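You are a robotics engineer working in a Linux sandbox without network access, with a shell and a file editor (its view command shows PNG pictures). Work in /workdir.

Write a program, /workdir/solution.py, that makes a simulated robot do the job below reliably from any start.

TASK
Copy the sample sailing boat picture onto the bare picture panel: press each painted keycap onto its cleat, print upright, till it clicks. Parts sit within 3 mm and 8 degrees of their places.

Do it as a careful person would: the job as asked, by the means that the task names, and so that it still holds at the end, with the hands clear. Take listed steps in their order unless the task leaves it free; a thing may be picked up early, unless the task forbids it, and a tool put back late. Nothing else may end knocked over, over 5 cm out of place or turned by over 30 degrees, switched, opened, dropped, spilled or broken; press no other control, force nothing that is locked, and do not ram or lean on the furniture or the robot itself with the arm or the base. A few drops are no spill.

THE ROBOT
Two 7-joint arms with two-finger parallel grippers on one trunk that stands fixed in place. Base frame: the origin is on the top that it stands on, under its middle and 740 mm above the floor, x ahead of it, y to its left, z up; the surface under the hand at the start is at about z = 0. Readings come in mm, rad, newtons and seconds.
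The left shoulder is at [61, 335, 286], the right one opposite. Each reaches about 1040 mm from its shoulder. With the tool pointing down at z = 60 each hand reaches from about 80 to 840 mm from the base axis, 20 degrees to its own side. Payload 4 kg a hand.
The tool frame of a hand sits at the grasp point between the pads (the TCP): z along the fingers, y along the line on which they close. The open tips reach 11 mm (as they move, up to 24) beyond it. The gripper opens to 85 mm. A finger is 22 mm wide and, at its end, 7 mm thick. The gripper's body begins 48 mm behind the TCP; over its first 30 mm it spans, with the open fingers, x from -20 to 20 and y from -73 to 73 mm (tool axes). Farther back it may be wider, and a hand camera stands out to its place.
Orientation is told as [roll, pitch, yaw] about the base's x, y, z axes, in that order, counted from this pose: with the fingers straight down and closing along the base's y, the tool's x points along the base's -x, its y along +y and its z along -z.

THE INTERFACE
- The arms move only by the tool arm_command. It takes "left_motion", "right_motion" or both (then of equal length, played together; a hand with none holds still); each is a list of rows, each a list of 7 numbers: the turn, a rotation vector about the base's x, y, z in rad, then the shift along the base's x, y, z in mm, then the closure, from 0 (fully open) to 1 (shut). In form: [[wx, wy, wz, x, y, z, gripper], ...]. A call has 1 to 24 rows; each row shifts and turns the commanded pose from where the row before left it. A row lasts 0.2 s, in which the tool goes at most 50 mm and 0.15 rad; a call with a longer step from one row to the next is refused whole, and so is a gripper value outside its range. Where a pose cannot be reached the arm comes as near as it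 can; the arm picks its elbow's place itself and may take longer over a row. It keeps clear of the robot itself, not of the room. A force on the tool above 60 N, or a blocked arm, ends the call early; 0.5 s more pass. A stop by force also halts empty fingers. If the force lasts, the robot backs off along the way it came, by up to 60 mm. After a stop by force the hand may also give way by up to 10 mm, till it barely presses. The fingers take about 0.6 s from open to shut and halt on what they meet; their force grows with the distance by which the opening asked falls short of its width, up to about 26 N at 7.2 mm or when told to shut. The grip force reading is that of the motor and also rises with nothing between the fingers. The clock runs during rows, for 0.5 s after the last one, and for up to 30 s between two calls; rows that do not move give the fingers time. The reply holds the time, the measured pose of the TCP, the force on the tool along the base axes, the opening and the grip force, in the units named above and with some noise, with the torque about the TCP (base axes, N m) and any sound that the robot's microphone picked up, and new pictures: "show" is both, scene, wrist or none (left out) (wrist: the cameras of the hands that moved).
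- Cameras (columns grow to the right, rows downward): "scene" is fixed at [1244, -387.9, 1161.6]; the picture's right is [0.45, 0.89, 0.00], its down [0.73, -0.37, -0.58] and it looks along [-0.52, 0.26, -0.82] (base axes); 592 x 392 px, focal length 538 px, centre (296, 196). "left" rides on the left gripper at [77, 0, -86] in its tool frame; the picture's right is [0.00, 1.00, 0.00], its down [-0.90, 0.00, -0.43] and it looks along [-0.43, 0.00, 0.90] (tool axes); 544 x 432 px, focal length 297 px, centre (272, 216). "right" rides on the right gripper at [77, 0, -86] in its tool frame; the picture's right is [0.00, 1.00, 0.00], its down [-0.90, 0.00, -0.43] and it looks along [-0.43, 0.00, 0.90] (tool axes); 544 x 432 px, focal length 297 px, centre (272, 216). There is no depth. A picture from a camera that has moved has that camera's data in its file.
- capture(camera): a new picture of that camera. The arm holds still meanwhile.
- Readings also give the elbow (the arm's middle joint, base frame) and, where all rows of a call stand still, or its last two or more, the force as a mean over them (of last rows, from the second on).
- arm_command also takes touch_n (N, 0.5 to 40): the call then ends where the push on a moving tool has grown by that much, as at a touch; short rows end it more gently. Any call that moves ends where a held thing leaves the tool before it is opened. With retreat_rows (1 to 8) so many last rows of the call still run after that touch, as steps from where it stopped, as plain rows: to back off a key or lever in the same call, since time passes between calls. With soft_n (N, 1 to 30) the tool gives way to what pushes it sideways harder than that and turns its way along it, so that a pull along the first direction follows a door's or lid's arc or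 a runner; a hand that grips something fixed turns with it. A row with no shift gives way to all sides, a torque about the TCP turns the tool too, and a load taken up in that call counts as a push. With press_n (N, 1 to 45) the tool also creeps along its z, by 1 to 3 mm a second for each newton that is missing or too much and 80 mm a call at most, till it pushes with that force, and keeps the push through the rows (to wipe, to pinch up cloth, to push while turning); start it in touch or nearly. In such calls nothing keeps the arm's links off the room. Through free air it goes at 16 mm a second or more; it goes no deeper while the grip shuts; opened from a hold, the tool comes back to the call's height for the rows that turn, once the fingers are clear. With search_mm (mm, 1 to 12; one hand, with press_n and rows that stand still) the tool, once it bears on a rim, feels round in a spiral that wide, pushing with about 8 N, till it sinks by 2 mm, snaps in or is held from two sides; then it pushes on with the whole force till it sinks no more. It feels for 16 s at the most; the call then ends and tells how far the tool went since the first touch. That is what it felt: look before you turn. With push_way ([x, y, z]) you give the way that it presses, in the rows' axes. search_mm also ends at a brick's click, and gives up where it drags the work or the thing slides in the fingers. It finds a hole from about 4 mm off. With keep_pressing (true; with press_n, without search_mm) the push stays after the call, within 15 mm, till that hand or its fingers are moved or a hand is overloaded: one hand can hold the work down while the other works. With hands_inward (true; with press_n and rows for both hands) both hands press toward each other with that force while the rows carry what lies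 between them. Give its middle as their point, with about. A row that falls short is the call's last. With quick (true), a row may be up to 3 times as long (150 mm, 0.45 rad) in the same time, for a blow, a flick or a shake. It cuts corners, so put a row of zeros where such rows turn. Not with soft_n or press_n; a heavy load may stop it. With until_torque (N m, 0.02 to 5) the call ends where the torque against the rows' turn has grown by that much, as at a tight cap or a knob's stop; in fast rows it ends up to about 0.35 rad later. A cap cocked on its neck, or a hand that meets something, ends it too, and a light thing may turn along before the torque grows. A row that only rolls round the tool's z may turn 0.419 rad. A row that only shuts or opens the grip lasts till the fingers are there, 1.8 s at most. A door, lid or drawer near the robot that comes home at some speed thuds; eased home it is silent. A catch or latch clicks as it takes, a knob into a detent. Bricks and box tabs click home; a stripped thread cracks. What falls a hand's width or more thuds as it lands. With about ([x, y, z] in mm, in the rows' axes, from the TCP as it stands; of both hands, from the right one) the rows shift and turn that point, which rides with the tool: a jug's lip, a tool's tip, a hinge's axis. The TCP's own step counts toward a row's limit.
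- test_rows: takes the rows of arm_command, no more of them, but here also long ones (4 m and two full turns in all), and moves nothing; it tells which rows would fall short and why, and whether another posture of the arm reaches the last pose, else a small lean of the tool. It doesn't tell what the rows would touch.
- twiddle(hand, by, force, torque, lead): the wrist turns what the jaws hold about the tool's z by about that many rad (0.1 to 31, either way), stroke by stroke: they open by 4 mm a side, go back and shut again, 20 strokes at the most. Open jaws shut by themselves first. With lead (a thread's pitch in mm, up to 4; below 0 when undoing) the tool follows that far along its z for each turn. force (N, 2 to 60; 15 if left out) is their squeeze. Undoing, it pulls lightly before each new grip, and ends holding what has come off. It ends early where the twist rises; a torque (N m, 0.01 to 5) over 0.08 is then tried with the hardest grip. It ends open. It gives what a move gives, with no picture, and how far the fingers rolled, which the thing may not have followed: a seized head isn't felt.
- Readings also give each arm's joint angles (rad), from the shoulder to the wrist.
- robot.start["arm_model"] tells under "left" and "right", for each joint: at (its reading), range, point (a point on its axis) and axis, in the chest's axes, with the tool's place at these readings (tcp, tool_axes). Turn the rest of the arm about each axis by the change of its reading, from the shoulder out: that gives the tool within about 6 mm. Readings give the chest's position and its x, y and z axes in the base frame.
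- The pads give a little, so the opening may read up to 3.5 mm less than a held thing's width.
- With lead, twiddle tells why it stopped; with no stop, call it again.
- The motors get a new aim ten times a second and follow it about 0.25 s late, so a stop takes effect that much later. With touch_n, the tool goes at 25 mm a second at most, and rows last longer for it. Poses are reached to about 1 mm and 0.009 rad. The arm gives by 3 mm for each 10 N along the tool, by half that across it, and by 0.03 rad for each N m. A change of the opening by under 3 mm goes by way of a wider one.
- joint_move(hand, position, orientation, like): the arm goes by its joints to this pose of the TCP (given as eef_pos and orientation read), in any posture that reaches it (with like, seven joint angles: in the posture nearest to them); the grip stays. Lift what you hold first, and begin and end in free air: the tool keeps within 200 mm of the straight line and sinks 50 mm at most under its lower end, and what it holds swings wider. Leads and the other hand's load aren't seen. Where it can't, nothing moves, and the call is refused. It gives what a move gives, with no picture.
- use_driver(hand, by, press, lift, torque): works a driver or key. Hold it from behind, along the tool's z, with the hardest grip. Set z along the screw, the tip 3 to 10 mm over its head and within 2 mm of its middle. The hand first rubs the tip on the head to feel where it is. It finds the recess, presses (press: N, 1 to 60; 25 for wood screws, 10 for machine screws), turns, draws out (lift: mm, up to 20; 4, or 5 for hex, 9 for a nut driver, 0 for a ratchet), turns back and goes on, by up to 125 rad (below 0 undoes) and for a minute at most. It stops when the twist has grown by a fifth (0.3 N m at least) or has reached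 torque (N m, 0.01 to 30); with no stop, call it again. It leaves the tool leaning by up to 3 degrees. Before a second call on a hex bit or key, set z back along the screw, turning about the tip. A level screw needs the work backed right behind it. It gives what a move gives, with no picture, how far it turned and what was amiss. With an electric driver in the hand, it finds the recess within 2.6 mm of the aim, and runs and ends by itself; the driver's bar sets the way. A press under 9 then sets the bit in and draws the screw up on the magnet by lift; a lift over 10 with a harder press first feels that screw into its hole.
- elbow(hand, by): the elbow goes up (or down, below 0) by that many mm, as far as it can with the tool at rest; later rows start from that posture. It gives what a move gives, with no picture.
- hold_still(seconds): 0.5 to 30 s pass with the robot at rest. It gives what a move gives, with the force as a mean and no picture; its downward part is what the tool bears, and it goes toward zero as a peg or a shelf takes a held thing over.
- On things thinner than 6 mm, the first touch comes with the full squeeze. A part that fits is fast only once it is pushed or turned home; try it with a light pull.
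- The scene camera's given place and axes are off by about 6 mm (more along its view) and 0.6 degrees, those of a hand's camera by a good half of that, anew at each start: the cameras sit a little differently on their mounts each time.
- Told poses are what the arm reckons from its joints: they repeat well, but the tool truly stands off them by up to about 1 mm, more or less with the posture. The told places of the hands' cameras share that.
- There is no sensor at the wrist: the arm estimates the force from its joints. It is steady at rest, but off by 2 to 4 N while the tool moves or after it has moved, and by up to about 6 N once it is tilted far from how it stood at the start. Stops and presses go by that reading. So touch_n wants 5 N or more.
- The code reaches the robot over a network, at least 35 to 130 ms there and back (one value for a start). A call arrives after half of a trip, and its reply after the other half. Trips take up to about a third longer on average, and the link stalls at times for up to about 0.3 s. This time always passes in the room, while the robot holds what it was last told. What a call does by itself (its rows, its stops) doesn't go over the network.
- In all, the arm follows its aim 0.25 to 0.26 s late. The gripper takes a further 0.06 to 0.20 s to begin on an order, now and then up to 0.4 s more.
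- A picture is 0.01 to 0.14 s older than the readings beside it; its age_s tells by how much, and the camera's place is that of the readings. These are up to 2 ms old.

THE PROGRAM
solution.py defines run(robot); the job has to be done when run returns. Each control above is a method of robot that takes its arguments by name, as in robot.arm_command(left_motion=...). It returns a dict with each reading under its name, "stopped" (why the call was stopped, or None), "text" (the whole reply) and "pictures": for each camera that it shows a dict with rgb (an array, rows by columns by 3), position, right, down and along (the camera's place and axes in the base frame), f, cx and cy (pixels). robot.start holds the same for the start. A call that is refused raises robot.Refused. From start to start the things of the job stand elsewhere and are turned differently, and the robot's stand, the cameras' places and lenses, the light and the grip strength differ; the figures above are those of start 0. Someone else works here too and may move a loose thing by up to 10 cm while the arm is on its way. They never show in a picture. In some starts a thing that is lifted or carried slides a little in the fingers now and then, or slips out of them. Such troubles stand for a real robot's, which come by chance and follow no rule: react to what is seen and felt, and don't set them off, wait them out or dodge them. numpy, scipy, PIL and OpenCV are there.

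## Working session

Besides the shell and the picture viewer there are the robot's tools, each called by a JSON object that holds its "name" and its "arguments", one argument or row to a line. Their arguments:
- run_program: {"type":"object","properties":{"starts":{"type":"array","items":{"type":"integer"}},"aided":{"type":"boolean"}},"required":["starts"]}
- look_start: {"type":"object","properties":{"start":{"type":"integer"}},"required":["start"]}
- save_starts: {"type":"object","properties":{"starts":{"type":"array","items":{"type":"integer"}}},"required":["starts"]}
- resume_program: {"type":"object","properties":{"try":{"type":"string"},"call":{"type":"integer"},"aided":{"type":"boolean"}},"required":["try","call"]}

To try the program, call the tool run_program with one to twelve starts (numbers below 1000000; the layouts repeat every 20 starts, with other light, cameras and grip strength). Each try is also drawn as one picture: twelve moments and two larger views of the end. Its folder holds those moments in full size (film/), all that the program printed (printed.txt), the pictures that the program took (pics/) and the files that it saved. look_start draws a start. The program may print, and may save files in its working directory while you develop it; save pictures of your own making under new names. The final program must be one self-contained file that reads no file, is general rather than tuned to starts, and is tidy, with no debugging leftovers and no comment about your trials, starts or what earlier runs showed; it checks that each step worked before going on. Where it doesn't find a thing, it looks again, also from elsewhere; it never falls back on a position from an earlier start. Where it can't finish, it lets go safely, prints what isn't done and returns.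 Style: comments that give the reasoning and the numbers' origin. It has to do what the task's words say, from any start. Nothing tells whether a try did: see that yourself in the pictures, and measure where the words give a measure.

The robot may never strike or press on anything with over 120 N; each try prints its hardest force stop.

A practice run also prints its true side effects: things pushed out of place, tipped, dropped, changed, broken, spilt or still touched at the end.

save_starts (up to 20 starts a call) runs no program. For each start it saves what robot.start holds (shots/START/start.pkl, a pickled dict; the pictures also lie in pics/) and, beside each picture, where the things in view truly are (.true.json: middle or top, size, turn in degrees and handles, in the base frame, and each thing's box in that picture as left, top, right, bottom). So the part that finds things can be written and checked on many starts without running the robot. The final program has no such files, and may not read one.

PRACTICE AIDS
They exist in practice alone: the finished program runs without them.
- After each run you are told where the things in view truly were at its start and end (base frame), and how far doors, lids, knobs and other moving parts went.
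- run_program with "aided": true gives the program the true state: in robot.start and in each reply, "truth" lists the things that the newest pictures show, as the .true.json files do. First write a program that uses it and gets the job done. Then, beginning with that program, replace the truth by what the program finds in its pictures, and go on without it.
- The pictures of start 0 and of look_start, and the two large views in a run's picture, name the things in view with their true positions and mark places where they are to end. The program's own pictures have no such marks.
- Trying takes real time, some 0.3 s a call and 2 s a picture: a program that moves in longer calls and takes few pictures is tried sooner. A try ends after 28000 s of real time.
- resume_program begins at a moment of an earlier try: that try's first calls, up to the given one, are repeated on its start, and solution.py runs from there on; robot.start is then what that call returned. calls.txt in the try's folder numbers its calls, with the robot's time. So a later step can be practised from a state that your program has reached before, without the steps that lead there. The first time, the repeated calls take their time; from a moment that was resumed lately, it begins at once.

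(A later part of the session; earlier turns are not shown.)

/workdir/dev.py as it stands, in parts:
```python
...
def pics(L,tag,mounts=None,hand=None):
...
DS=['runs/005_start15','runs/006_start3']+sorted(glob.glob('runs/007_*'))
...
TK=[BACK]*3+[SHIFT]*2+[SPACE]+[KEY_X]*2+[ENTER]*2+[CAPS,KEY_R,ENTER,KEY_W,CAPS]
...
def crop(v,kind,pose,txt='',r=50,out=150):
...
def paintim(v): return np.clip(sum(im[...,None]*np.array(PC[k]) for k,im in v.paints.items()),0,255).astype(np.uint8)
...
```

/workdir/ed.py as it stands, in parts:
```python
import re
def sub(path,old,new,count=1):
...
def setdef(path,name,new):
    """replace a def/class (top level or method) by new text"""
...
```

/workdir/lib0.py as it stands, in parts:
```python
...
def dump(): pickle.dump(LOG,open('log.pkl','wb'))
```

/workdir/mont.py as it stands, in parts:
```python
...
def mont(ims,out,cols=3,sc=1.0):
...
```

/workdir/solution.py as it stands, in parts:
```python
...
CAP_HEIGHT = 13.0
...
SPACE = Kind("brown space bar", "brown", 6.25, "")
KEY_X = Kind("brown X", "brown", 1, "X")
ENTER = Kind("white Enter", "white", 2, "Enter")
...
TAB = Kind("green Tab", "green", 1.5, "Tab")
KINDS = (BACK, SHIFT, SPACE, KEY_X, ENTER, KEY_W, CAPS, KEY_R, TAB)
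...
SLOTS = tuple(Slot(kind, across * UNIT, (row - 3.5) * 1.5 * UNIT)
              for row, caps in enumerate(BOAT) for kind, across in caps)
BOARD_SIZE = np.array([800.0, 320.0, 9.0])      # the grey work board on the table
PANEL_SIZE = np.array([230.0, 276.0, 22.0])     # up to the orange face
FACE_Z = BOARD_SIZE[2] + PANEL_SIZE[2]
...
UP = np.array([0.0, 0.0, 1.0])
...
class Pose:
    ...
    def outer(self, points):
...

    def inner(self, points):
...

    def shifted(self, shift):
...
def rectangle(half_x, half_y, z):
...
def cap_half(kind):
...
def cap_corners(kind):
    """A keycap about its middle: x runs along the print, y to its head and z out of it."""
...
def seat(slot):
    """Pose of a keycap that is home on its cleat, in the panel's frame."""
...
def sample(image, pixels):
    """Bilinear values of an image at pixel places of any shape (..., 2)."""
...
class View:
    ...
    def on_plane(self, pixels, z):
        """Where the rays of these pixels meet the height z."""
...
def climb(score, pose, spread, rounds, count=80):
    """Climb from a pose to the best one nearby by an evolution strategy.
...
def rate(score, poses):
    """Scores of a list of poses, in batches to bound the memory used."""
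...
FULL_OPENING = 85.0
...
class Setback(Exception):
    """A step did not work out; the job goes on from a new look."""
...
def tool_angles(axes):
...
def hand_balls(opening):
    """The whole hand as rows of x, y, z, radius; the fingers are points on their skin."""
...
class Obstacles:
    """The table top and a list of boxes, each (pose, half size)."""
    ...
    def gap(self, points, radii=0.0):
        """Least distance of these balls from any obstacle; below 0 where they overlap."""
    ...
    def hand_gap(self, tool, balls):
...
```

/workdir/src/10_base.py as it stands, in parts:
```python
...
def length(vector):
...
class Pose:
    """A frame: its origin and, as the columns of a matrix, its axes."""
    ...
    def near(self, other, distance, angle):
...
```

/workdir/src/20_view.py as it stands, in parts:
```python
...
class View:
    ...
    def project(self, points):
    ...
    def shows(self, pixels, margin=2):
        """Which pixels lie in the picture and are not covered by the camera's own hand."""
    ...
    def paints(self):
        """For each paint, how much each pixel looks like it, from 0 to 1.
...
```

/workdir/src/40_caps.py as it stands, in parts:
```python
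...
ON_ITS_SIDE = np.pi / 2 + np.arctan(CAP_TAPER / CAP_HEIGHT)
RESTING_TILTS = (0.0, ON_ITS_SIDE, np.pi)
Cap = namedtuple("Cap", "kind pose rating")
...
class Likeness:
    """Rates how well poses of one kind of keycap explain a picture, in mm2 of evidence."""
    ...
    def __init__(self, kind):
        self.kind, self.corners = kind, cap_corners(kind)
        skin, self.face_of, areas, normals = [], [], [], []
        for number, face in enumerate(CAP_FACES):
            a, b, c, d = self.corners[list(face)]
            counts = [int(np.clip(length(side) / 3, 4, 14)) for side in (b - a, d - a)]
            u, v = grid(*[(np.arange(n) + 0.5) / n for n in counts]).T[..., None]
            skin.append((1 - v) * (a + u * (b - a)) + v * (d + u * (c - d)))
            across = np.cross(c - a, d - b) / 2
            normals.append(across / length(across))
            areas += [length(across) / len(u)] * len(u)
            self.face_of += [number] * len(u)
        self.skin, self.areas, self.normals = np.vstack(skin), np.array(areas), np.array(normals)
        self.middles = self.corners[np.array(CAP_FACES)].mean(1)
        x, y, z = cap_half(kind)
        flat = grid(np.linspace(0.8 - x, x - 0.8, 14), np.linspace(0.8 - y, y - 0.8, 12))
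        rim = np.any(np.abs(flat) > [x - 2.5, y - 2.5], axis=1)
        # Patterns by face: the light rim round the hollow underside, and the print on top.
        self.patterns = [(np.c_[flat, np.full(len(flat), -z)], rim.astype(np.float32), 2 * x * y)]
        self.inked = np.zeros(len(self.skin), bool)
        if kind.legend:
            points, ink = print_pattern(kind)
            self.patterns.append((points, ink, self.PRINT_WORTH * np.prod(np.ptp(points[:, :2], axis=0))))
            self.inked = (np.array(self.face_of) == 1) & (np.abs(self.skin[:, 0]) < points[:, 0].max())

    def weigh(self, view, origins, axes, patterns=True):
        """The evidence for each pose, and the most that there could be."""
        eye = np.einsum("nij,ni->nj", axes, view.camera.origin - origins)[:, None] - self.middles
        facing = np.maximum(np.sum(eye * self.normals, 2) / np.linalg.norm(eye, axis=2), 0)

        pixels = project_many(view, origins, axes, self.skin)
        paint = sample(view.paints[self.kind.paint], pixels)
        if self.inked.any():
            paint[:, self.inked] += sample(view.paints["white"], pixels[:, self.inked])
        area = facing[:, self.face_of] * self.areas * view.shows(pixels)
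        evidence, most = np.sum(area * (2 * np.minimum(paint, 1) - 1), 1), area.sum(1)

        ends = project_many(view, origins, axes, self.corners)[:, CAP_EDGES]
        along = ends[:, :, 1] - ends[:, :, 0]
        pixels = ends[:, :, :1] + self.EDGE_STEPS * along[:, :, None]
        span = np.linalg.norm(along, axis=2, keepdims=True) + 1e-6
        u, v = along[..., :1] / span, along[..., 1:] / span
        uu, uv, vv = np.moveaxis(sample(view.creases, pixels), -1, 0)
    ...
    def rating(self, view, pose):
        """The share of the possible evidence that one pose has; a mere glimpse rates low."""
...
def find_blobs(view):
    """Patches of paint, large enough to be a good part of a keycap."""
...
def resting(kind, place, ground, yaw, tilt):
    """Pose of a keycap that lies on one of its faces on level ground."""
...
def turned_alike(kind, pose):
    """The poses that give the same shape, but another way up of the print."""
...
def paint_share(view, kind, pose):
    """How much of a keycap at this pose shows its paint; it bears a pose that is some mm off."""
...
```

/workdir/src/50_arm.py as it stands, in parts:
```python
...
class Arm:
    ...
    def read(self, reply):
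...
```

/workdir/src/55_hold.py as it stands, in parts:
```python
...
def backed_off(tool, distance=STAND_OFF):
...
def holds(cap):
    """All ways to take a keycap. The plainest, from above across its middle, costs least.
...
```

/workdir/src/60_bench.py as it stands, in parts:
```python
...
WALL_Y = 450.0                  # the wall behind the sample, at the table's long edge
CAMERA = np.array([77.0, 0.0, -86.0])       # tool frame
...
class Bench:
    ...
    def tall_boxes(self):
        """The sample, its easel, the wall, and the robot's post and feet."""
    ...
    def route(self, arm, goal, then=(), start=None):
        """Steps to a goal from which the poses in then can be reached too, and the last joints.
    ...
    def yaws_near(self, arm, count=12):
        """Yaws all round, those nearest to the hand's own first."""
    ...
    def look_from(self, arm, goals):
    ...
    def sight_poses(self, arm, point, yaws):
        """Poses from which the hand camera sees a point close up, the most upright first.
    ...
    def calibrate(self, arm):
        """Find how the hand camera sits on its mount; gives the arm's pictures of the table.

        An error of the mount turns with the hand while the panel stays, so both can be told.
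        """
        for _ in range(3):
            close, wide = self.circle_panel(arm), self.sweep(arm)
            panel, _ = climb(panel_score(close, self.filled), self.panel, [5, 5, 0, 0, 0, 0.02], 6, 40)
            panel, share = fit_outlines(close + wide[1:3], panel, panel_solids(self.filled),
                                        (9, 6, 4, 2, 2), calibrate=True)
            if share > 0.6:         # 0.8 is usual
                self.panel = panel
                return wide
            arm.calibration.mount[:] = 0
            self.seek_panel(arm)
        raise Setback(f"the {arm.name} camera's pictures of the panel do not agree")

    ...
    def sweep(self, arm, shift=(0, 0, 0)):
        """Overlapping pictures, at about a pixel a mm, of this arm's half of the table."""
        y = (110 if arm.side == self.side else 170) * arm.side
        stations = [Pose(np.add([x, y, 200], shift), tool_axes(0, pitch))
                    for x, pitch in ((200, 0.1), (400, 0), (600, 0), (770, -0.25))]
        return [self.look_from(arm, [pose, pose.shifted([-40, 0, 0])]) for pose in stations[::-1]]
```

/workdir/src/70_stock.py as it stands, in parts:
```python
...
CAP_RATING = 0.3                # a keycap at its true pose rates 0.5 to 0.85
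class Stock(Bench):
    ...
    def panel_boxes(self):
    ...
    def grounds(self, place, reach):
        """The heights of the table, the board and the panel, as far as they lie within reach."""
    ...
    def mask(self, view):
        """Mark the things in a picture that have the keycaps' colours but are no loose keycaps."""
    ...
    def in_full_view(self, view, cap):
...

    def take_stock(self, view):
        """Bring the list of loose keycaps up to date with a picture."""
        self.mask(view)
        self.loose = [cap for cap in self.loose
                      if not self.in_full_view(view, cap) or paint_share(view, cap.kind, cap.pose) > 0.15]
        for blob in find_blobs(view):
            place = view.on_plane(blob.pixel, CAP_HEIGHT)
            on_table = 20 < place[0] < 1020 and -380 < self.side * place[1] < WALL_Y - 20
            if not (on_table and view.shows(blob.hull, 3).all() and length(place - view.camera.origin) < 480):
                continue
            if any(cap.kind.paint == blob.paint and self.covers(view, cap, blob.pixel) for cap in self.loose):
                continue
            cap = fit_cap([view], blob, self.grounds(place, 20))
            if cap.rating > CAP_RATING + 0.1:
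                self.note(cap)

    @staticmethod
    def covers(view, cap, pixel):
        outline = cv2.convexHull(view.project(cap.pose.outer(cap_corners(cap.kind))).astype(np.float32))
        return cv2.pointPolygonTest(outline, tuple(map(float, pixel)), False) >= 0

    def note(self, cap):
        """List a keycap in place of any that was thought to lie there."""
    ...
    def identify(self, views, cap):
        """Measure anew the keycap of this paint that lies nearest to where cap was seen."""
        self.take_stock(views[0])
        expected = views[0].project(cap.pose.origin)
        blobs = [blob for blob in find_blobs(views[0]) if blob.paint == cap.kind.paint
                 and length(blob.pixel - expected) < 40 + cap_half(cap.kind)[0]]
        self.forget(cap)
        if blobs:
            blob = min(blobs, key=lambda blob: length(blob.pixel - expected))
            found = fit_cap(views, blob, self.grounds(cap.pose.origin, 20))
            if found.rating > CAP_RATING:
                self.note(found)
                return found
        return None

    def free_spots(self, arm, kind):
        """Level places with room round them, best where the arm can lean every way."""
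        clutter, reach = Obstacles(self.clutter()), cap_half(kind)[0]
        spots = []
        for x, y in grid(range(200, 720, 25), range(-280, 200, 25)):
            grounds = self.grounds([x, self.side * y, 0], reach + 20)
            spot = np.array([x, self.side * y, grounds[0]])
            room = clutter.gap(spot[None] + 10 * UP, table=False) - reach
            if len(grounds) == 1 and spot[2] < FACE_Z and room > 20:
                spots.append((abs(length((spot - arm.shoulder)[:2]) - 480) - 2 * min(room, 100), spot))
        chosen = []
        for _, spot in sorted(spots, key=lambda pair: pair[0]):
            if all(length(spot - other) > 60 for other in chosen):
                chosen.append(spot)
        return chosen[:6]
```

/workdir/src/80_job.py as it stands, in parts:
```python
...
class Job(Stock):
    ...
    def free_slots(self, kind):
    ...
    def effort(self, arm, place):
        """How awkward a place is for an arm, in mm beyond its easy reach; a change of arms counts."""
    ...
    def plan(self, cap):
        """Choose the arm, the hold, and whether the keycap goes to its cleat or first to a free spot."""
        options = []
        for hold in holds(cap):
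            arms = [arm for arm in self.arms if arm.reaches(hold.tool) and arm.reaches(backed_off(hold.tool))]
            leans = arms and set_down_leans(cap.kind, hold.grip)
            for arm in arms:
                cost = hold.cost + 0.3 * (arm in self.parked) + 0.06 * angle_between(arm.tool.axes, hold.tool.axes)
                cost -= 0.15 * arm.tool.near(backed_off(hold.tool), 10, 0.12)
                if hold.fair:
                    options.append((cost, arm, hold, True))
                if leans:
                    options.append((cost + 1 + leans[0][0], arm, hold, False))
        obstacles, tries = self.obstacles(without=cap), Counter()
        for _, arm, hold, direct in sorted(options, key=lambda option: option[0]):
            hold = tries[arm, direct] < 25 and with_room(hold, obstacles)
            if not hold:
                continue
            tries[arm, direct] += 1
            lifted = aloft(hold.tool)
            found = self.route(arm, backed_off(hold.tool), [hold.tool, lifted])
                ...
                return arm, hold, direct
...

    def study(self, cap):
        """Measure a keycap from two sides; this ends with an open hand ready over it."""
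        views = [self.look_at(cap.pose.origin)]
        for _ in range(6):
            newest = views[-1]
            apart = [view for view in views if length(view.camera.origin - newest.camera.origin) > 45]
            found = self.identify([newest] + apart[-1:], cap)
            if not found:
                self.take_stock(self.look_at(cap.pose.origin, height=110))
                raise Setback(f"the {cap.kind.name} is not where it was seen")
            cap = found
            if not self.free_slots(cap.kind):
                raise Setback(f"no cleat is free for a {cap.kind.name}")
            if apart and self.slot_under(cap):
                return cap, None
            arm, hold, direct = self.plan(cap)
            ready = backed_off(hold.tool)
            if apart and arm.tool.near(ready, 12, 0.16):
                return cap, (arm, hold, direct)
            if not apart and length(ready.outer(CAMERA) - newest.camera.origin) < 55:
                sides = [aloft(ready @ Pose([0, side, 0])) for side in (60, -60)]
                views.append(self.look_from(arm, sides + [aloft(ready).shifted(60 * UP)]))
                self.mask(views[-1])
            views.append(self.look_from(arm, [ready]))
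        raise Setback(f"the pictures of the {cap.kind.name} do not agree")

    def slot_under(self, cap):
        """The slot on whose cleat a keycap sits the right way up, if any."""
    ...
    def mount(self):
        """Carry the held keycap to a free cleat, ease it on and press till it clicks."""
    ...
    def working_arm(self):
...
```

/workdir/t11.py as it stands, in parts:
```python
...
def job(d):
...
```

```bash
        """Put down what is still held and take the hands away."""
        if self.held:
            self.set_down()
        for arm in self.arms:
            self.park(arm)


def run(robot):
    job = Job(robot)
    for stage in (job.work, job.leave):
        try:
            stage()
        except Setback as setback:
            print(f"Cannot go on: {setback}.")
    missing = [slot.kind.name for slot in SLOTS if slot not in job.filled]
    print("Not done: " + ", ".join(missing) if missing else "Done: all keycaps are clicked on.")
EOF
python - <<'EOF'
from ed import *
p='src/50_arm.py'
setdef(p,'gap','''
    def gap(self, points, radii=0.0, table=True):
        """Least distance of these balls from any obstacle; below 0 where they overlap."""
        beyond = np.abs((points - self.origins) @ self.axes) - self.halves
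        distance = (np.linalg.norm(np.maximum(beyond, 0), axis=2) + np.minimum(beyond.max(2), 0)).min(0)
        return float(np.min((np.minimum(distance, points[:, 2]) if table else distance) - radii))
''')
setdef('src/60_bench.py','track_panel','''
    def track_panel(self, view, filled):
        """Measure the panel anew: it lies loose, and pressing shifts it a little."""
        panel, rating = climb(panel_score([view], filled), self.panel, [3, 3, 0, 0, 0, 0.015], 5, 40)
        if rating < PANEL_RATING:
            return False
        self.panel, _ = fit_outlines([view], panel, panel_solids(filled), (4, 2, 2))
        return True
''')
sub('src/80_job.py','if self.track_panel(view):','if self.track_panel(view, self.filled):')
EOF
cat > t11.py <<'EOF'
exec(open('dev.py').read())
class Fake:
    def __init__(s,L): s.start=L[0][3]
def job(d):
    L,M,P,S,B=scene(d); setgrey(L,M,P,B); j=Job(Fake(L)); j.panel,j.sample,j.board=P,S,B; j.side=1 if np.cos(P.yaw)>0 else -1
    return j,L,M
if __name__=='__main__':
  for d in [DS[int(i)] for i in sys.argv[1]]:
    j,L,M=job(d); t0=time.time()
    for v in pics(L,'sweep',M): j.take_stock(v)
    have=Counter(c.kind.name for c in j.loose); want=Counter(s.kind.name for s in SLOTS)
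    T=L[0][3]['truth'][1:]; e=[min(length(c.pose.origin-t['centre']) for c in j.loose) for t in T]
    print(d[-7:],len(j.loose),'missing',dict(want-have),'extra',dict(have-want),'minr %.2f'%min(c.rating for c in j.loose),np.sort(e)[-4:],'%.0fs'%(time.time()-t0))
    last=[r for t,n,kw,r,dt in L if t=='sweep'][-1]
    for a in j.arms: a.read(last)
    j.parked={max(j.arms,key=lambda a:a.tool.origin[2])}
    for c in j.loose:
        t0=time.time()
        try:
            arm,h,direct=j.plan(c)
            if not direct or h.cost>.4: print('   ',c.kind.name,c.pose.origin.round(),'tilt',round(np.degrees(c.pose.tilt)),arm.name,np.degrees(tool_angles(h.tool.axes)).round(),'w',round(h.width),'c %.2f'%h.cost,direct or np.round(set_down_leans(c.kind,h.grip)[0],2),'%.1fs'%(time.time()-t0))
        except Setback as e: print('   ',e,c.pose.origin.round(),round(np.degrees(c.pose.tilt)),'%.1fs'%(time.time()-t0))
EOF
export OMP_NUM_THREADS=1; python t11.py 0123 > o0.txt 2>&1 & python t11.py 4567 > o1.txt 2>&1; wait; cat o0.txt o1.txt
```

```text
start15 19 missing {} extra {} minr 0.56 [0.95 0.96 1.03 4.15] 5s
    blue Back [868. -44.  16.] tilt 0 right [-15. -37.   0.] w 18 c 0.65 [ 0.   -0.65  0.  ] 0.4s
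    white Enter [701. 128.   8.] tilt 100 left [80. 54. -0.] w 37 c 0.38 [ 0.19 -0.7   0.  ] 0.4s
    red Caps [478. 129.   8.] tilt 100 left [103.  54.  -0.] w 37 c 0.38 [ 0.19 -0.7   0.  ] 0.5s
    white W [ 840. -101.   16.] tilt 0 right [-12. -29.   0.] w 18 c 0.50 [ 0.  -0.5  0. ] 0.2s
_start3 18 missing {'brown Shift': 1} extra {} minr 0.51 [ 1.17  1.21  1.87 80.21] 4s
    blue Back [873.  30.  16.] tilt 0 left [-32. -29.   0.] w 18 c 0.65 [ 0.  -0.5  0. ] 0.5s
    blue Back [ 479. -129.    6.] tilt 0 left [17. 11.  0.] w 18 c 0.50 True 0.7s
    brown X [ 432. -147.    7.] tilt 180 left [-51. -37.  -0.] w 18 c 0.26 [3.01 0.75 0.  ] 0.5s
_start1 19 missing {} extra {} minr 0.46 [3.67 5.89 7.46 9.85] 5s
    blue Back [ 411. -114.    6.] tilt 0 right [-93.  20.   0.] w 18 c 0.65 True 1.2s
start13 19 missing {} extra {} minr 0.44 [ 1.3   1.54  9.85 10.53] 4s
    blue Back [833. -11.  16.] tilt 0 right [ 18. -29.   0.] w 37 c 0.50 [ 0.  -0.5  0. ] 0.2s
    brown space bar [786.  35.  16.] tilt 0 right [ 79. -37.   0.] w 18 c 0.65 [ 0.   -0.65  0.  ] 0.2s
    no way to take the blue Back [146. 103.   6.] 0 16.3s
    white Enter [809. -84.  16.] tilt 0 right [ 46. -20.  -0.] w 37 c 0.35 [ 0.   -0.35  0.  ] 0.2s
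    no way to take the red R [ 233. -211.    6.] 0 10.1s
start14 19 missing {} extra {} minr 0.43 [ 1.63  1.64  1.72 10.19] 6s
    no way to take the brown X [323.  88.   6.] 0 13.6s
    no way to take the white W [270. 111.   6.] 0 12.9s
start16 18 missing {'white Enter': 1} extra {} minr 0.52 [ 1.1   1.32 11.44 87.62] 5s
    white Enter [868.  51.  16.] tilt 0 left [ 16. -37.   0.] w 37 c 0.65 [ 0.   -0.65  0.  ] 0.4s
    no way to take the green Tab [462. -97.   6.] 0 13.0s
    red Caps [ 371. -131.    8.] tilt 100 left [ 75. -29.   0.] w 37 c 0.20 [0.79 0.85 0.  ] 0.4s
    blue Back [817.  78.  16.] tilt 0 left [-43. -20.  -0.] w 37 c 0.35 [ 0.   -0.35  0.  ] 0.4s
    no way to take the brown X [685. 194.   6.] 0 6.1s
_start7 19 missing {} extra {} minr 0.48 [ 4.63  6.42 10.59 10.68] 4s
    brown space bar [871.  14.  16.] tilt 0 right [-118.   46.    0.] w 18 c 1.62 [0.  0.8 0. ] 0.2s
    white W [846. 145.   8.] tilt 100 left [146.  54.   0.] w 18 c 0.38 [ 0.19 -0.7   0.  ] 0.2s
    white Enter [815.  25.  16.] tilt 0 right [  1. -29.   0.] w 37 c 0.50 [ 0.  -0.5  0. ] 0.3s
    no way to take the blue Back [688. 101.   6.] 0 10.2s
    blue Back [533. 118.   6.] tilt 0 left [-78. -29.  -0.] w 37 c 0.95 [ 0.  -0.5  0. ] 8.4s
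    no way to take the brown X [287. 103.   6.] 0 14.7s
_start8 19 missing {'brown Shift': 1} extra {'white W': 1} minr 0.46 [ 1.36  1.94  3.84 15.88] 4s
    blue Back [867. -99.  16.] tilt 0 right [ 22. -29.   0.] w 18 c 0.50 [ 0.  -0.5  0. ] 0.4s
    red R [814.  54.  16.] tilt 0 left [-20. -20.  -0.] w 18 c 0.35 [ 0.   -0.35  0.  ] 0.1s
    white W [870.  57.  16.] tilt 0 right [ 33. -37.  -0.] w 18 c 0.65 [ 0.   -0.65  0.  ] 0.2s
    white Enter [840. -49.  16.] tilt 0 right [-24. -37.  -0.] w 18 c 0.65 [ 0.   -0.65  0.  ] 0.3s
    red Caps [512. 124.   8.] tilt 100 left [-58. -29.  -0.] w 37 c 0.35 [ 3.  -0.5  0. ] 3.1s
    white W [193. -98.  17.] tilt 100 left [ 38. -37.   0.] w 18 c 0.26 [0.49 0.85 0.  ] 0.5s
```

```bash
cd /workdir && cat > t8.py <<'EOF'
__name__='x'; exec(open('t11.py').read())
ims=[]
for d in (DS[5],DS[7]):
    j,L,M=job(d); V=pics(L,'sweep',M); T=L[0][3]['truth'][1:]; hist=[]
    for v in V: j.take_stock(v); hist.append(list(j.loose))
    for i,t in enumerate(T):
        c=np.array(t['centre'],float); near=min(j.loose,key=lambda k:length(k.pose.origin-c))
        if length(near.pose.origin-c)>12:
            print(d,TK[i].name,c,[[ (k.kind.name,round(k.rating,2)) for k in h if length(k.pose.origin-c)<30] for h in hist])
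            for n,v in enumerate(V):
                if v.shows(v.project(c)):
                    a=crop(v,None,Pose(c),str(n)); r=v.rgb; v.rgb=paintim(v)[...,::-1]; ims+=[a,crop(v,None,Pose(c))]; v.rgb=r
mont(ims,'m.png',8)
EOF
python t8.py
```

```text
runs/007_start16 white Enter [684. -39.  16.] [[], [], [], [], [], [], [], []]
runs/007_start8 brown Shift [ 203. -110.   16.] [[], [], [], [], [], [], [], [('white W', 0.58)]]
```

View /workdir/m.png

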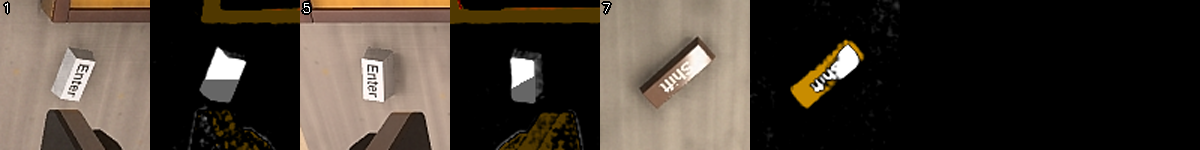

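```bash
cd /workdir && python - <<'EOF'
from ed import *
p='src/40_caps.py'
sub(p,'''        self.inked = np.zeros(len(self.skin), bool)
''','''        # How far white passes for the paint: by half where there may be glare, fully on the print.
        top = np.array(self.face_of) == 1
        self.pallor = 0.5 * top
''')
sub(p,'''            self.inked = (np.array(self.face_of) == 1) & (np.abs(self.skin[:, 0]) < points[:, 0].max())''','''            self.pallor[top & (np.abs(self.skin[:, 0]) < points[:, 0].max())] = 1''')
sub(p,'''        paint = sample(view.paints[self.kind.paint], pixels)
        if self.inked.any():
            paint[:, self.inked] += sample(view.paints["white"], pixels[:, self.inked])
''','''        paint = sample(view.paints[self.kind.paint], pixels) + self.pallor * sample(view.paints["white"], pixels)
''')
setdef(p,'fit_cap','''
def fit_cap(views, blob, ground):
    """The keycap that best explains a blob of the first view; ground gives heights under points."""
    def best(results):
        return max(results, key=lambda result: result[1])

    def judged(kind, pose, value):
        """A pose that would topple off an edge, or that cuts into one, counts for less."""
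        corners = pose.outer(cap_corners(kind) * (1 - 3 / cap_half(kind)))
        lowest = pose.outer(cap_corners(kind))[:, 2].min()
        under = ground(pose.origin + rectangle(3, 3, 0)).max()
        sound = under > lowest - 1 and ground(corners).max() < lowest + 1
        return pose, value if sound else value - 0.2 * abs(value), kind

    def read_print(kind, pose, spread):
        score = Likeness(kind).score(views)
        pose, _ = best(climb(score, guess, spread, 4, 30) for guess in turned_alike(kind, pose))
        return climb(score, pose, spread, 6, 40)

    places = [(z, views[0].on_plane(blob.pixel, z + 0.6 * CAP_HEIGHT)) for z in (0, BOARD_SIZE[2], FACE_Z)]
    places = [(z, place) for z, place in places if z in ground(place + rectangle(15, 15, 0))] or places
    rough = []
    for kind in (kind for kind in KINDS if kind.paint == blob.paint):
        score = Likeness(kind).score(views, patterns=False)
        slide = 1.0 + 0.06 * cap_half(kind)[0]
        for tilt, (z, place) in itertools.product(RESTING_TILTS, places):
            guesses = [resting(kind, place + [dx, dy, 0], z, yaw, tilt)
                       for dx, dy in ((0, 0), (3, 0), (-3, 0), (0, 3), (0, -3))
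                       for yaw in np.radians(np.arange(0, 360 if tilt == ON_ITS_SIDE else 180, 10))]
            guess = guesses[np.argmax(rate(score, guesses))]
            rough.append(judged(kind, *climb(score, guess, [slide, slide, 0, 0, 0, 0.08], 5, 40)))
    rough.sort(key=lambda result: -result[1])
    results = [judged(kind, *read_print(kind, pose, [0.5, 0.5, 0, 0, 0, 0.03])) for pose, _, kind in rough[:4]]
    for start, _, kind in rough[:3] if len(views) > 1 else ():
        # Two views also tell a keycap that leans on something. More freedom always fits a
        # little better, so such a pose has to win by a margin.
        score = Likeness(kind).score(views, patterns=False)
        pose, _ = climb(score, start, [1.5, 1.5, 2.5, 0.25, 0.25, 0.08], 12, 60)
        pose, value = read_print(kind, pose, [0.4, 0.4, 0.5, 0.04, 0.04, 0.02])
        results.append((pose, value - 0.08 * abs(value), kind))
    pose, _, kind = best(results)
    return Cap(kind, pose, min(Likeness(kind).rating(view, pose) for view in views))
''')
p='src/70_stock.py'
setdef(p,'grounds','''
    def ground(self, points):
        """The height of the table, the board or the panel under each of these points."""
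        def over(thing, size):
            return np.all(np.abs(thing.inner(points)[..., :2]) < size[:2] / 2, axis=-1)

        return np.maximum(FACE_Z * over(self.panel, PANEL_SIZE), BOARD_SIZE[2] * over(self.board, BOARD_SIZE))

    def is_level(self, place, reach):
        return np.ptp(self.ground(place + rectangle(reach, reach, 0))) == 0
''')
setdef(p,'take_stock','''
    def take_stock(self, view):
        """Bring the list of loose keycaps up to date with a picture."""
        self.mask(view)
        self.loose = [cap for cap in self.loose
                      if not self.in_full_view(view, cap) or paint_share(view, cap.kind, cap.pose) > 0.15]
        for blob in find_blobs(view):
            place = view.on_plane(blob.pixel, CAP_HEIGHT)
            on_table = 20 < place[0] < 1020 and -380 < self.side * place[1] < WALL_Y - 20
            if not on_table or length(place - view.camera.origin) > 480:     # beyond, a keycap is 10 pixels
                continue
            # Glare makes a white patch on any paint.
            listed = [Likeness(cap.kind).rating(view, cap.pose) for cap in self.loose
                      if blob.paint in (cap.kind.paint, "white") and self.covers(view, cap, blob.pixel)]
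            if listed and (max(listed) > CAP_RATING or not view.shows(blob.hull, 3).all()):
                continue
            cap = fit_cap([view], blob, self.ground)
            if cap.rating > CAP_RATING + 0.1:
                self.note(cap)
''')
sub(p,'self.grounds(cap.pose.origin, 20))','self.ground)')
sub(p,'''            grounds = self.grounds([x, self.side * y, 0], reach + 20)
            spot = np.array([x, self.side * y, grounds[0]])
''','''            spot = np.array([x, self.side * y, 0.0])
            spot[2] = self.ground(spot)
''')
sub(p,'if len(grounds) == 1 and','if self.is_level(spot, reach + 20) and')
sub('src/60_bench.py','((200, 0.1), (400, 0), (600, 0), (770, -0.25))','((200, 0.1), (350, 0), (500, 0), (650, -0.05), (770, -0.25))')
sub('src/60_bench.py','wide[1:3]','wide[1:4]')
p='src/80_job.py'
setdef(p,'look_at','''
    def look_at(self, place, height=0, unlike=None):
        """A picture of a place by the arm that has it easier, from another side than unlike."""
        fixed = Obstacles(self.tall_boxes() + self.panel_boxes()[:5])

        def suits(pose):
            camera = pose.outer(CAMERA)
            return ((unlike is None or length(camera - unlike.camera.origin) > 70)
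                    and fixed.hand_gap(pose, hand_balls(FULL_OPENING)) > 5)

        def hidden(pose):
            return fixed.gap(np.linspace(place, pose.outer(CAMERA), 40)[4:], table=False) < 10

        for arm in sorted(self.arms, key=lambda arm: self.effort(arm, place)):
            poses = [pose.shifted(height * UP) for pose in self.sight_poses(arm, place, self.yaws_near(arm))]
            poses = sorted(filter(suits, poses), key=hidden)
            if any(self.route(arm, pose) for pose in poses[:12]):
                return self.look_from(arm, poses)
        raise Setback(f"no arm gets a view of {place.round()}")
''')
setdef(p,'study','''
    def study(self, cap):
        """Measure a keycap from two sides and plan; this ends with an open hand ready over it."""
        views = [self.look_at(cap.pose.origin)]
        for _ in range(6):
            newest = views[-1]
            apart = [view for view in views if length(view.camera.origin - newest.camera.origin) > 45]
            found = self.identify([newest] + apart[-1:], cap)
            if not found:
                raise Setback(f"the {cap.kind.name} is not where it was seen")
            cap, place = found, found.pose.origin
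            # One picture is enough to plan by only if the keycap plainly lies flat in the open.
            plain = (cap.pose.tilt < 0.1 and cap.rating > 0.5 and self.free_slots(cap.kind)
                     and self.is_level(place, 12) and place[2] < FACE_Z)
            if apart and self.slot_under(cap):
                return cap, None
            if apart or plain:
                arm, hold, direct = self.plan(cap)
                ready = backed_off(hold.tool)
                if apart and arm.tool.near(ready, 12, 0.16):
                    return cap, (arm, hold, direct)
                if apart or length(ready.outer(CAMERA) - newest.camera.origin) > 55:
                    views.append(self.look_from(arm, [ready]))
                    continue
            views.append(self.look_at(place, unlike=newest))
        raise Setback(f"the pictures of the {cap.kind.name} do not agree")
''')
sub(p,'''        options = []
        for hold in holds(cap):''','''        if not self.free_slots(cap.kind):
            raise Setback(f"no cleat is free for a {cap.kind.name}")
        options = []
        for hold in holds(cap):''')
EOF
export OMP_NUM_THREADS=1; python t11.py 0123 > o0.txt 2>&1 & python t11.py 4567 > o1.txt 2>&1; wait; cat o0.txt o1.txt | grep -v "\[ \?8[0-9][0-9]\."
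cat > devlog.py <<'EOF'


import pickle as _pk, time as _tm
LOG = []
TAG = ['']
VERBOSE = True
np.set_printoptions(precision=1, suppress=True, linewidth=200)
_f = open('trace.txt', 'w')
def _p(*a): print('%6.1f' % LOG[-1][3]['clock'], '#%d' % (len(LOG) - 1), *a, file=_f, flush=True)
class _Rec:
    def __init__(s, robot):
        s._r = robot; s.start = robot.start; s.Refused = robot.Refused
        LOG.append(('start', 'start', {}, robot.start, 0))
    def __getattr__(s, name):
        f = getattr(s._r, name)
        def g(**kw):
            t = _tm.time(); rep = f(**kw)
            LOG.append((TAG[0], name, kw, rep, _tm.time() - t))
            if rep.get('stopped') and 'touch_n' not in kw or rep.get('heard'): _p('   !', TAG[0], rep.get('stopped'), rep.get('heard'))
            return rep
        return g
def _show(x):
    if isinstance(x, Cap): return '%s %s yaw %.0f tilt %.0f r %.2f' % (x.kind.name, x.pose.origin, np.degrees(x.pose.yaw), np.degrees(x.pose.tilt), x.rating)
    if isinstance(x, Hold): return 'hold %s w %.0f open %.0f cost %.2f grip %s' % (np.degrees(tool_angles(x.tool.axes)), x.width, x.opening, x.cost, x.grip.origin)
    if isinstance(x, Arm): return x.name
    if isinstance(x, Kind): return x.name
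    if isinstance(x, Slot): return '%s@%.0f,%.0f' % (x.kind.name, x.x, x.y)
    if isinstance(x, Pose): return '%s zx %.1f' % (x.origin, np.degrees(x.axes[0, 2]))
    if isinstance(x, View): return 'v'
    if isinstance(x, (tuple, list)): return '(' + ', '.join(_show(y) for y in x) + ')'
    if isinstance(x, float): return '%.2f' % x
    return str(x)
STATE = []
def _state(j):
    g = lambda p: p and (p.origin, p.axes)
    return dict(n=len(LOG) - 1, panel=g(j.panel), board=g(j.board), sample=g(j.sample), side=j.side, filled=[SLOTS.index(s) for s in j.filled], parked=[a.name for a in j.parked],
                loose=[(KINDS.index(c.kind), g(c.pose), c.rating) for c in j.loose], cal={a.name: (a.calibration.mount.copy(), a.calibration.grey.copy()) for a in j.arms})
def _wrap(cls, name, after=None, tag=True):
    f = getattr(cls, name) if cls else globals()[name]
    def g(*a, **k):
        old = TAG[0]
        if tag: TAG[0] = name
        if cls and isinstance(a[0], Job): STATE.append(_state(a[0]))
        try: r = f(*a, **k)
        except Setback as e:
            if not hasattr(e, 'told'): e.told = 1; _p('SETBACK in', name, e)
            raise
        finally: TAG[0] = old
        if after: _p(name, after(a, r))
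        return r
    setattr(cls, name, g) if cls else globals().__setitem__(name, g)
def _arm(a): r = LOG[-1][3]; return '%s %s F %s open %.1f' % (a.name, a.tool.origin, np.array(r[a.name + '_contact_force']), a.opening)
_wrap(Job, 'advance', lambda a, r: 'ok filled %d loose %d\n' % (len(a[0].filled), len(a[0].loose)))
_wrap(Job, 'study', lambda a, r: _show(r))
_wrap(Job, 'identify', lambda a, r: '%d ' % len(a[1]) + _show(r), False)
_wrap(Job, 'pick', lambda a, r: _arm(a[1]))
for _n in ('mount', 'confirm', 'find_sample', 'sweep'): _wrap(Job, _n)
for _n in ('set_down', 'press_home', 'recover', 'search', 'seek_panel'): _wrap(Job, _n, lambda a, r: _arm(a[0].working_arm()) + ' %s' % np.degrees(tool_angles(a[0].working_arm().tool.axes)))
_wrap(Job, 'calibrate', lambda a, r: '%s %s' % (a[1].name, a[1].calibration.mount * [1, 1, 1, 1e3, 1e3, 1e3]))
_wrap(Job, 'seen_on', lambda a, r: '%s off %s r %.2f' % (_show(a[2]), (a[0].panel @ seat(a[2])).inner(r.pose.origin), r.rating), False)
_wrap(Job, 'track_panel', lambda a, r: '%s %s %.2f' % (r, a[0].panel.origin[:2], np.degrees(a[0].panel.yaw)), False)
_wrap(None, 'fit_held', lambda a, r: _show(a[3]) + ' -> ' + _show(r), False)
_wrap(Arm, 'feel', lambda a, r: '%.0fN %s %s' % (a[2], r, _arm(a[0])), False)
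_wrap(Arm, 'raise_elbow', lambda a, r: a[0].name, False)
_run = run
def run(robot):
    t = _tm.time()
    try: _run(_Rec(robot))
    finally:
        _pk.dump(LOG, open('log.pkl', 'wb')); _pk.dump(STATE, open('state.pkl', 'wb'))
        print('real %.0f s, in calls %.0f s' % (_tm.time() - t, sum(l[4] for l in LOG)))
EOF
cat > build.sh <<'EOF'
cat src/*.py $1 devlog.py > solution.py
EOF
cat > few.py <<'EOF'

_nc=Job.next_cap
def _next(self):
    if len(self.filled)>=4 or len(self.troubles)>=4: raise Setback('enough')
    want=[KEY_X,SPACE,ENTER,TAB][len(self.filled)]
    return min([c for c in self.loose if c.kind==want] or [_nc(self)],key=lambda c:c.pose.origin[0])
Job.next_cap=_next
EOF
sh build.sh few.py; df -h /workdir | tail -1; du -sh runs
```

```text
start15 19 missing {'red Caps': 1} extra {'red R': 1} minr 0.46 [0.98 1.03 8.24 8.24] 5s
    red R [486. 130.   8.] tilt 100 left [103.  54.  -0.] w 18 c 0.38 [ 0.19 -0.7   0.  ] 0.3s
    white Enter [701. 128.   8.] tilt 100 left [80. 54. -0.] w 37 c 0.38 [ 0.19 -0.7   0.  ] 0.3s
_start3 19 missing {} extra {} minr 0.47 [1.17 1.19 1.41 1.49] 5s
    blue Back [ 478. -129.    6.] tilt 0 left [ 17. -20.  -0.] w 18 c 0.50 True 0.6s
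    brown X [ 434. -146.    7.] tilt 180 left [-50. -37.   0.] w 18 c 0.26 [3.01 0.75 0.  ] 0.3s
_start1 19 missing {} extra {} minr 0.44 [3.66 4.43 7.23 7.45] 5s
    red Caps [ 571. -128.    8.] tilt 100 left [-63. -11. -10.] w 13 c 0.38 [ 3.35 -0.2   0.  ] 2.0s
    no way to take the red R [ 530. -120.    6.] 0 12.7s
start13 19 missing {} extra {} minr 0.46 [1.15 1.15 1.31 1.52] 8s
    brown space bar [786.  35.  16.] tilt 0 right [ 79. -37.   0.] w 18 c 0.65 [ 0.   -0.65  0.  ] 0.3s
start14 19 missing {} extra {} minr 0.41 [1.72 1.91 2.32 9.43] 6s
start16 19 missing {} extra {} minr 0.52 [1.1  1.18 1.32 2.78] 7s
    red Caps [ 371. -131.    8.] tilt 100 left [ 75. -29.   0.] w 37 c 0.20 [0.79 0.85 0.  ] 0.4s
_start7 19 missing {} extra {} minr 0.48 [1.77 2.18 4.64 6.42] 5s
    blue Back [533. 118.   6.] tilt 0 left [-78. -29.  -0.] w 37 c 0.95 [ 0.  -0.5  0. ] 10.4s
_start8 19 missing {} extra {} minr 0.44 [1.94 2.34 2.81 3.84] 7s
    red Caps [512. 124.   8.] tilt 100 left [-58. -29.  -0.] w 37 c 0.35 [ 3.  -0.5  0. ] 4.6s
/dev/vda        252G  1.9G   80G   3% /
419M	runs
```

{"name": "run_program", "arguments": {
  "starts": [0,13],
  "aided": true
}}

```text
start 0: the program ran to its end; ended at 408 s after 216 calls; force stops 0; side effects: none; picture: runs/008_start0/film.png
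truly, at the start (base frame, mm): bare picture panel middle [520.0, 70.0, 23.0], turned 0.0 degrees; wide painted keycap middle [587.0, -102.0, 16.0], turned 38.0 degrees; wide painted keycap middle [174.0, 55.0, 16.0], turned 75.0 degrees; wide painted keycap middle [686.0, 100.0, 16.0], turned 149.0 degrees; long painted keycap middle [867.0, -90.0, 16.0], turned -90.0 degrees; long painted keycap middle [727.0, -90.0, 16.0], turned -123.0 degrees; painted space bar middle [277.0, 157.0, 16.0], turned -95.0 degrees; square painted keycap middle [763.0, 114.0, 16.0], turned 27.0 degrees; square painted keycap middle [770.0, -209.0, 7.0], turned 28.0 degrees; wide painted keycap middle [389.0, -169.0, 7.0], turned 50.0 degrees; wide painted keycap middle [767.0, 51.0, 16.0], turned 139.0 degrees; wide painted keycap middle [308.0, -159.0, 7.0], turned 179.0 degrees; square painted keycap middle [767.0, 201.0, 16.0], turned -153.0 degrees; wide painted keycap middle [365.0, -21.0, 16.0], turned 93.0 degrees; square painted keycap middle [295.0, 36.0, 16.0], turned 165.0 degrees; wide painted keycap middle [234.0, -257.0, 7.0], turned 73.0 degrees
truly, at the end (base frame, mm): bare picture panel middle [519.0, 70.0, 23.0], turned 0.0 degrees; wide painted keycap middle [587.0, -102.0, 16.0], turned 38.0 degrees; wide painted keycap middle [174.0, 55.0, 16.0], turned 75.0 degrees; wide painted keycap middle [686.0, 100.0, 16.0], turned 149.0 degrees; long painted keycap middle [867.0, -90.0, 16.0], turned -90.0 degrees; long painted keycap middle [727.0, -90.0, 16.0], turned -123.0 degrees; painted space bar middle [519.0, 27.0, 38.0], turned 180.0 degrees; square painted keycap middle [814.0, 105.0, 16.0], turned 30.0 degrees; square painted keycap middle [449.0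, 27.0, 38.0], turned -1.0 degrees; wide painted keycap middle [389.0, -169.0, 7.0], turned 50.0 degrees; wide painted keycap middle [767.0, 51.0, 16.0], turned 139.0 degrees; wide painted keycap middle [308.0, -159.0, 7.0], turned 179.0 degrees; square painted keycap middle [767.0, 201.0, 16.0], turned -153.0 degrees; wide painted keycap middle [544.0, 56.0, 38.0], turned 0.0 degrees; square painted keycap middle [295.0, 36.0, 16.0], turned 165.0 degrees; wide painted keycap middle [234.0, -257.0, 7.0], turned 73.0 degrees
Setback: the brown X is not where it was seen.
Setback: the brown X did not click.
Setback: the brown space bar does not go onto its cleat.
Setback: no way for the left arm.
Cannot go on: enough.
Not done: blue Back, blue Back, blue Back, brown Shift, brown Shift, brown X, red R, red Caps, white Enter, red Caps, white Enter, white W, red R, white Enter, white W, green Tab
real 560 s, in calls 535 s

start 13: the program ran to its end; ended at 242 s after 113 calls; force stops 0; side effects: boat key5 is still touched; picture: runs/008_start13/film.png
truly, at the start (base frame, mm): bare picture panel middle [480.0, -70.0, 23.0], turned -180.0 degrees; wide painted keycap middle [232.0, 46.0, 16.0], turned -152.0 degrees; wide painted keycap middle [834.0, -11.0, 16.0], turned 108.0 degrees; wide painted keycap middle [146.0, 106.0, 16.0], turned 98.0 degrees; long painted keycap middle [269.0, -127.0, 16.0], turned 94.0 degrees; long painted keycap middle [167.0, -107.0, 16.0], turned -110.0 degrees; painted space bar middle [787.0, 35.0, 16.0], turned 79.0 degrees; square painted keycap middle [229.0, -130.0, 16.0], turned -139.0 degrees; square painted keycap middle [422.0, 193.0, 7.0], turned 84.0 degrees; wide painted keycap middle [724.0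, 206.0, 7.0], turned 151.0 degrees; wide painted keycap middle [337.0, 202.0, 7.0], turned -96.0 degrees; wide painted keycap middle [682.0, -167.0, 16.0], turned 98.0 degrees; square painted keycap middle [229.0, -208.0, 16.0], turned 39.0 degrees; wide painted keycap middle [808.0, -84.0, 16.0], turned -44.0 degrees; square painted keycap middle [776.0, -155.0, 16.0], turned -18.0 degrees; wide painted keycap middle [561.0, 220.0, 7.0], turned 136.0 degrees
truly, at the end (base frame, mm): bare picture panel middle [480.0, -70.0, 23.0], turned -180.0 degrees; wide painted keycap middle [232.0, 46.0, 16.0], turned -152.0 degrees; wide painted keycap middle [834.0, -11.0, 16.0], turned 108.0 degrees; wide painted keycap middle [146.0, 106.0, 16.0], turned 98.0 degrees; long painted keycap middle [269.0, -127.0, 16.0], turned 94.0 degrees; long painted keycap middle [167.0, -107.0, 16.0], turned -110.0 degrees; painted space bar middle [224.0, 203.0, 17.0], turned 79.0 degrees; square painted keycap middle [550.0, -26.0, 38.0], turned -180.0 degrees; square painted keycap middle [422.0, 193.0, 7.0], turned 84.0 degrees; wide painted keycap middle [724.0, 206.0, 7.0], turned 151.0 degrees; wide painted keycap middle [337.0, 202.0, 7.0], turned -96.0 degrees; wide painted keycap middle [682.0, -167.0, 16.0], turned 98.0 degrees; square painted keycap middle [229.0, -208.0, 16.0], turned 39.0 degrees; wide painted keycap middle [808.0, -84.0, 16.0], turned -44.0 degrees; square painted keycap middle [776.0, -155.0, 16.0], turned -18.0 degrees; wide painted keycap middle [561.0, 220.0, 7.0], turned 136.0 degrees
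Setback: no way for the right arm.
Setback: no way for the right arm.
Setback: no way for the right arm.
Setback: no way for the right arm.
Cannot go on: enough.
Cannot go on: no way for the right arm.
Not done: blue Back, blue Back, blue Back, brown Shift, brown Shift, brown space bar, brown X, red R, red Caps, white Enter, white Enter, red Caps, white Enter, white W, red R, white Enter, white W, green Tab
real 292 s, in calls 271 s
```

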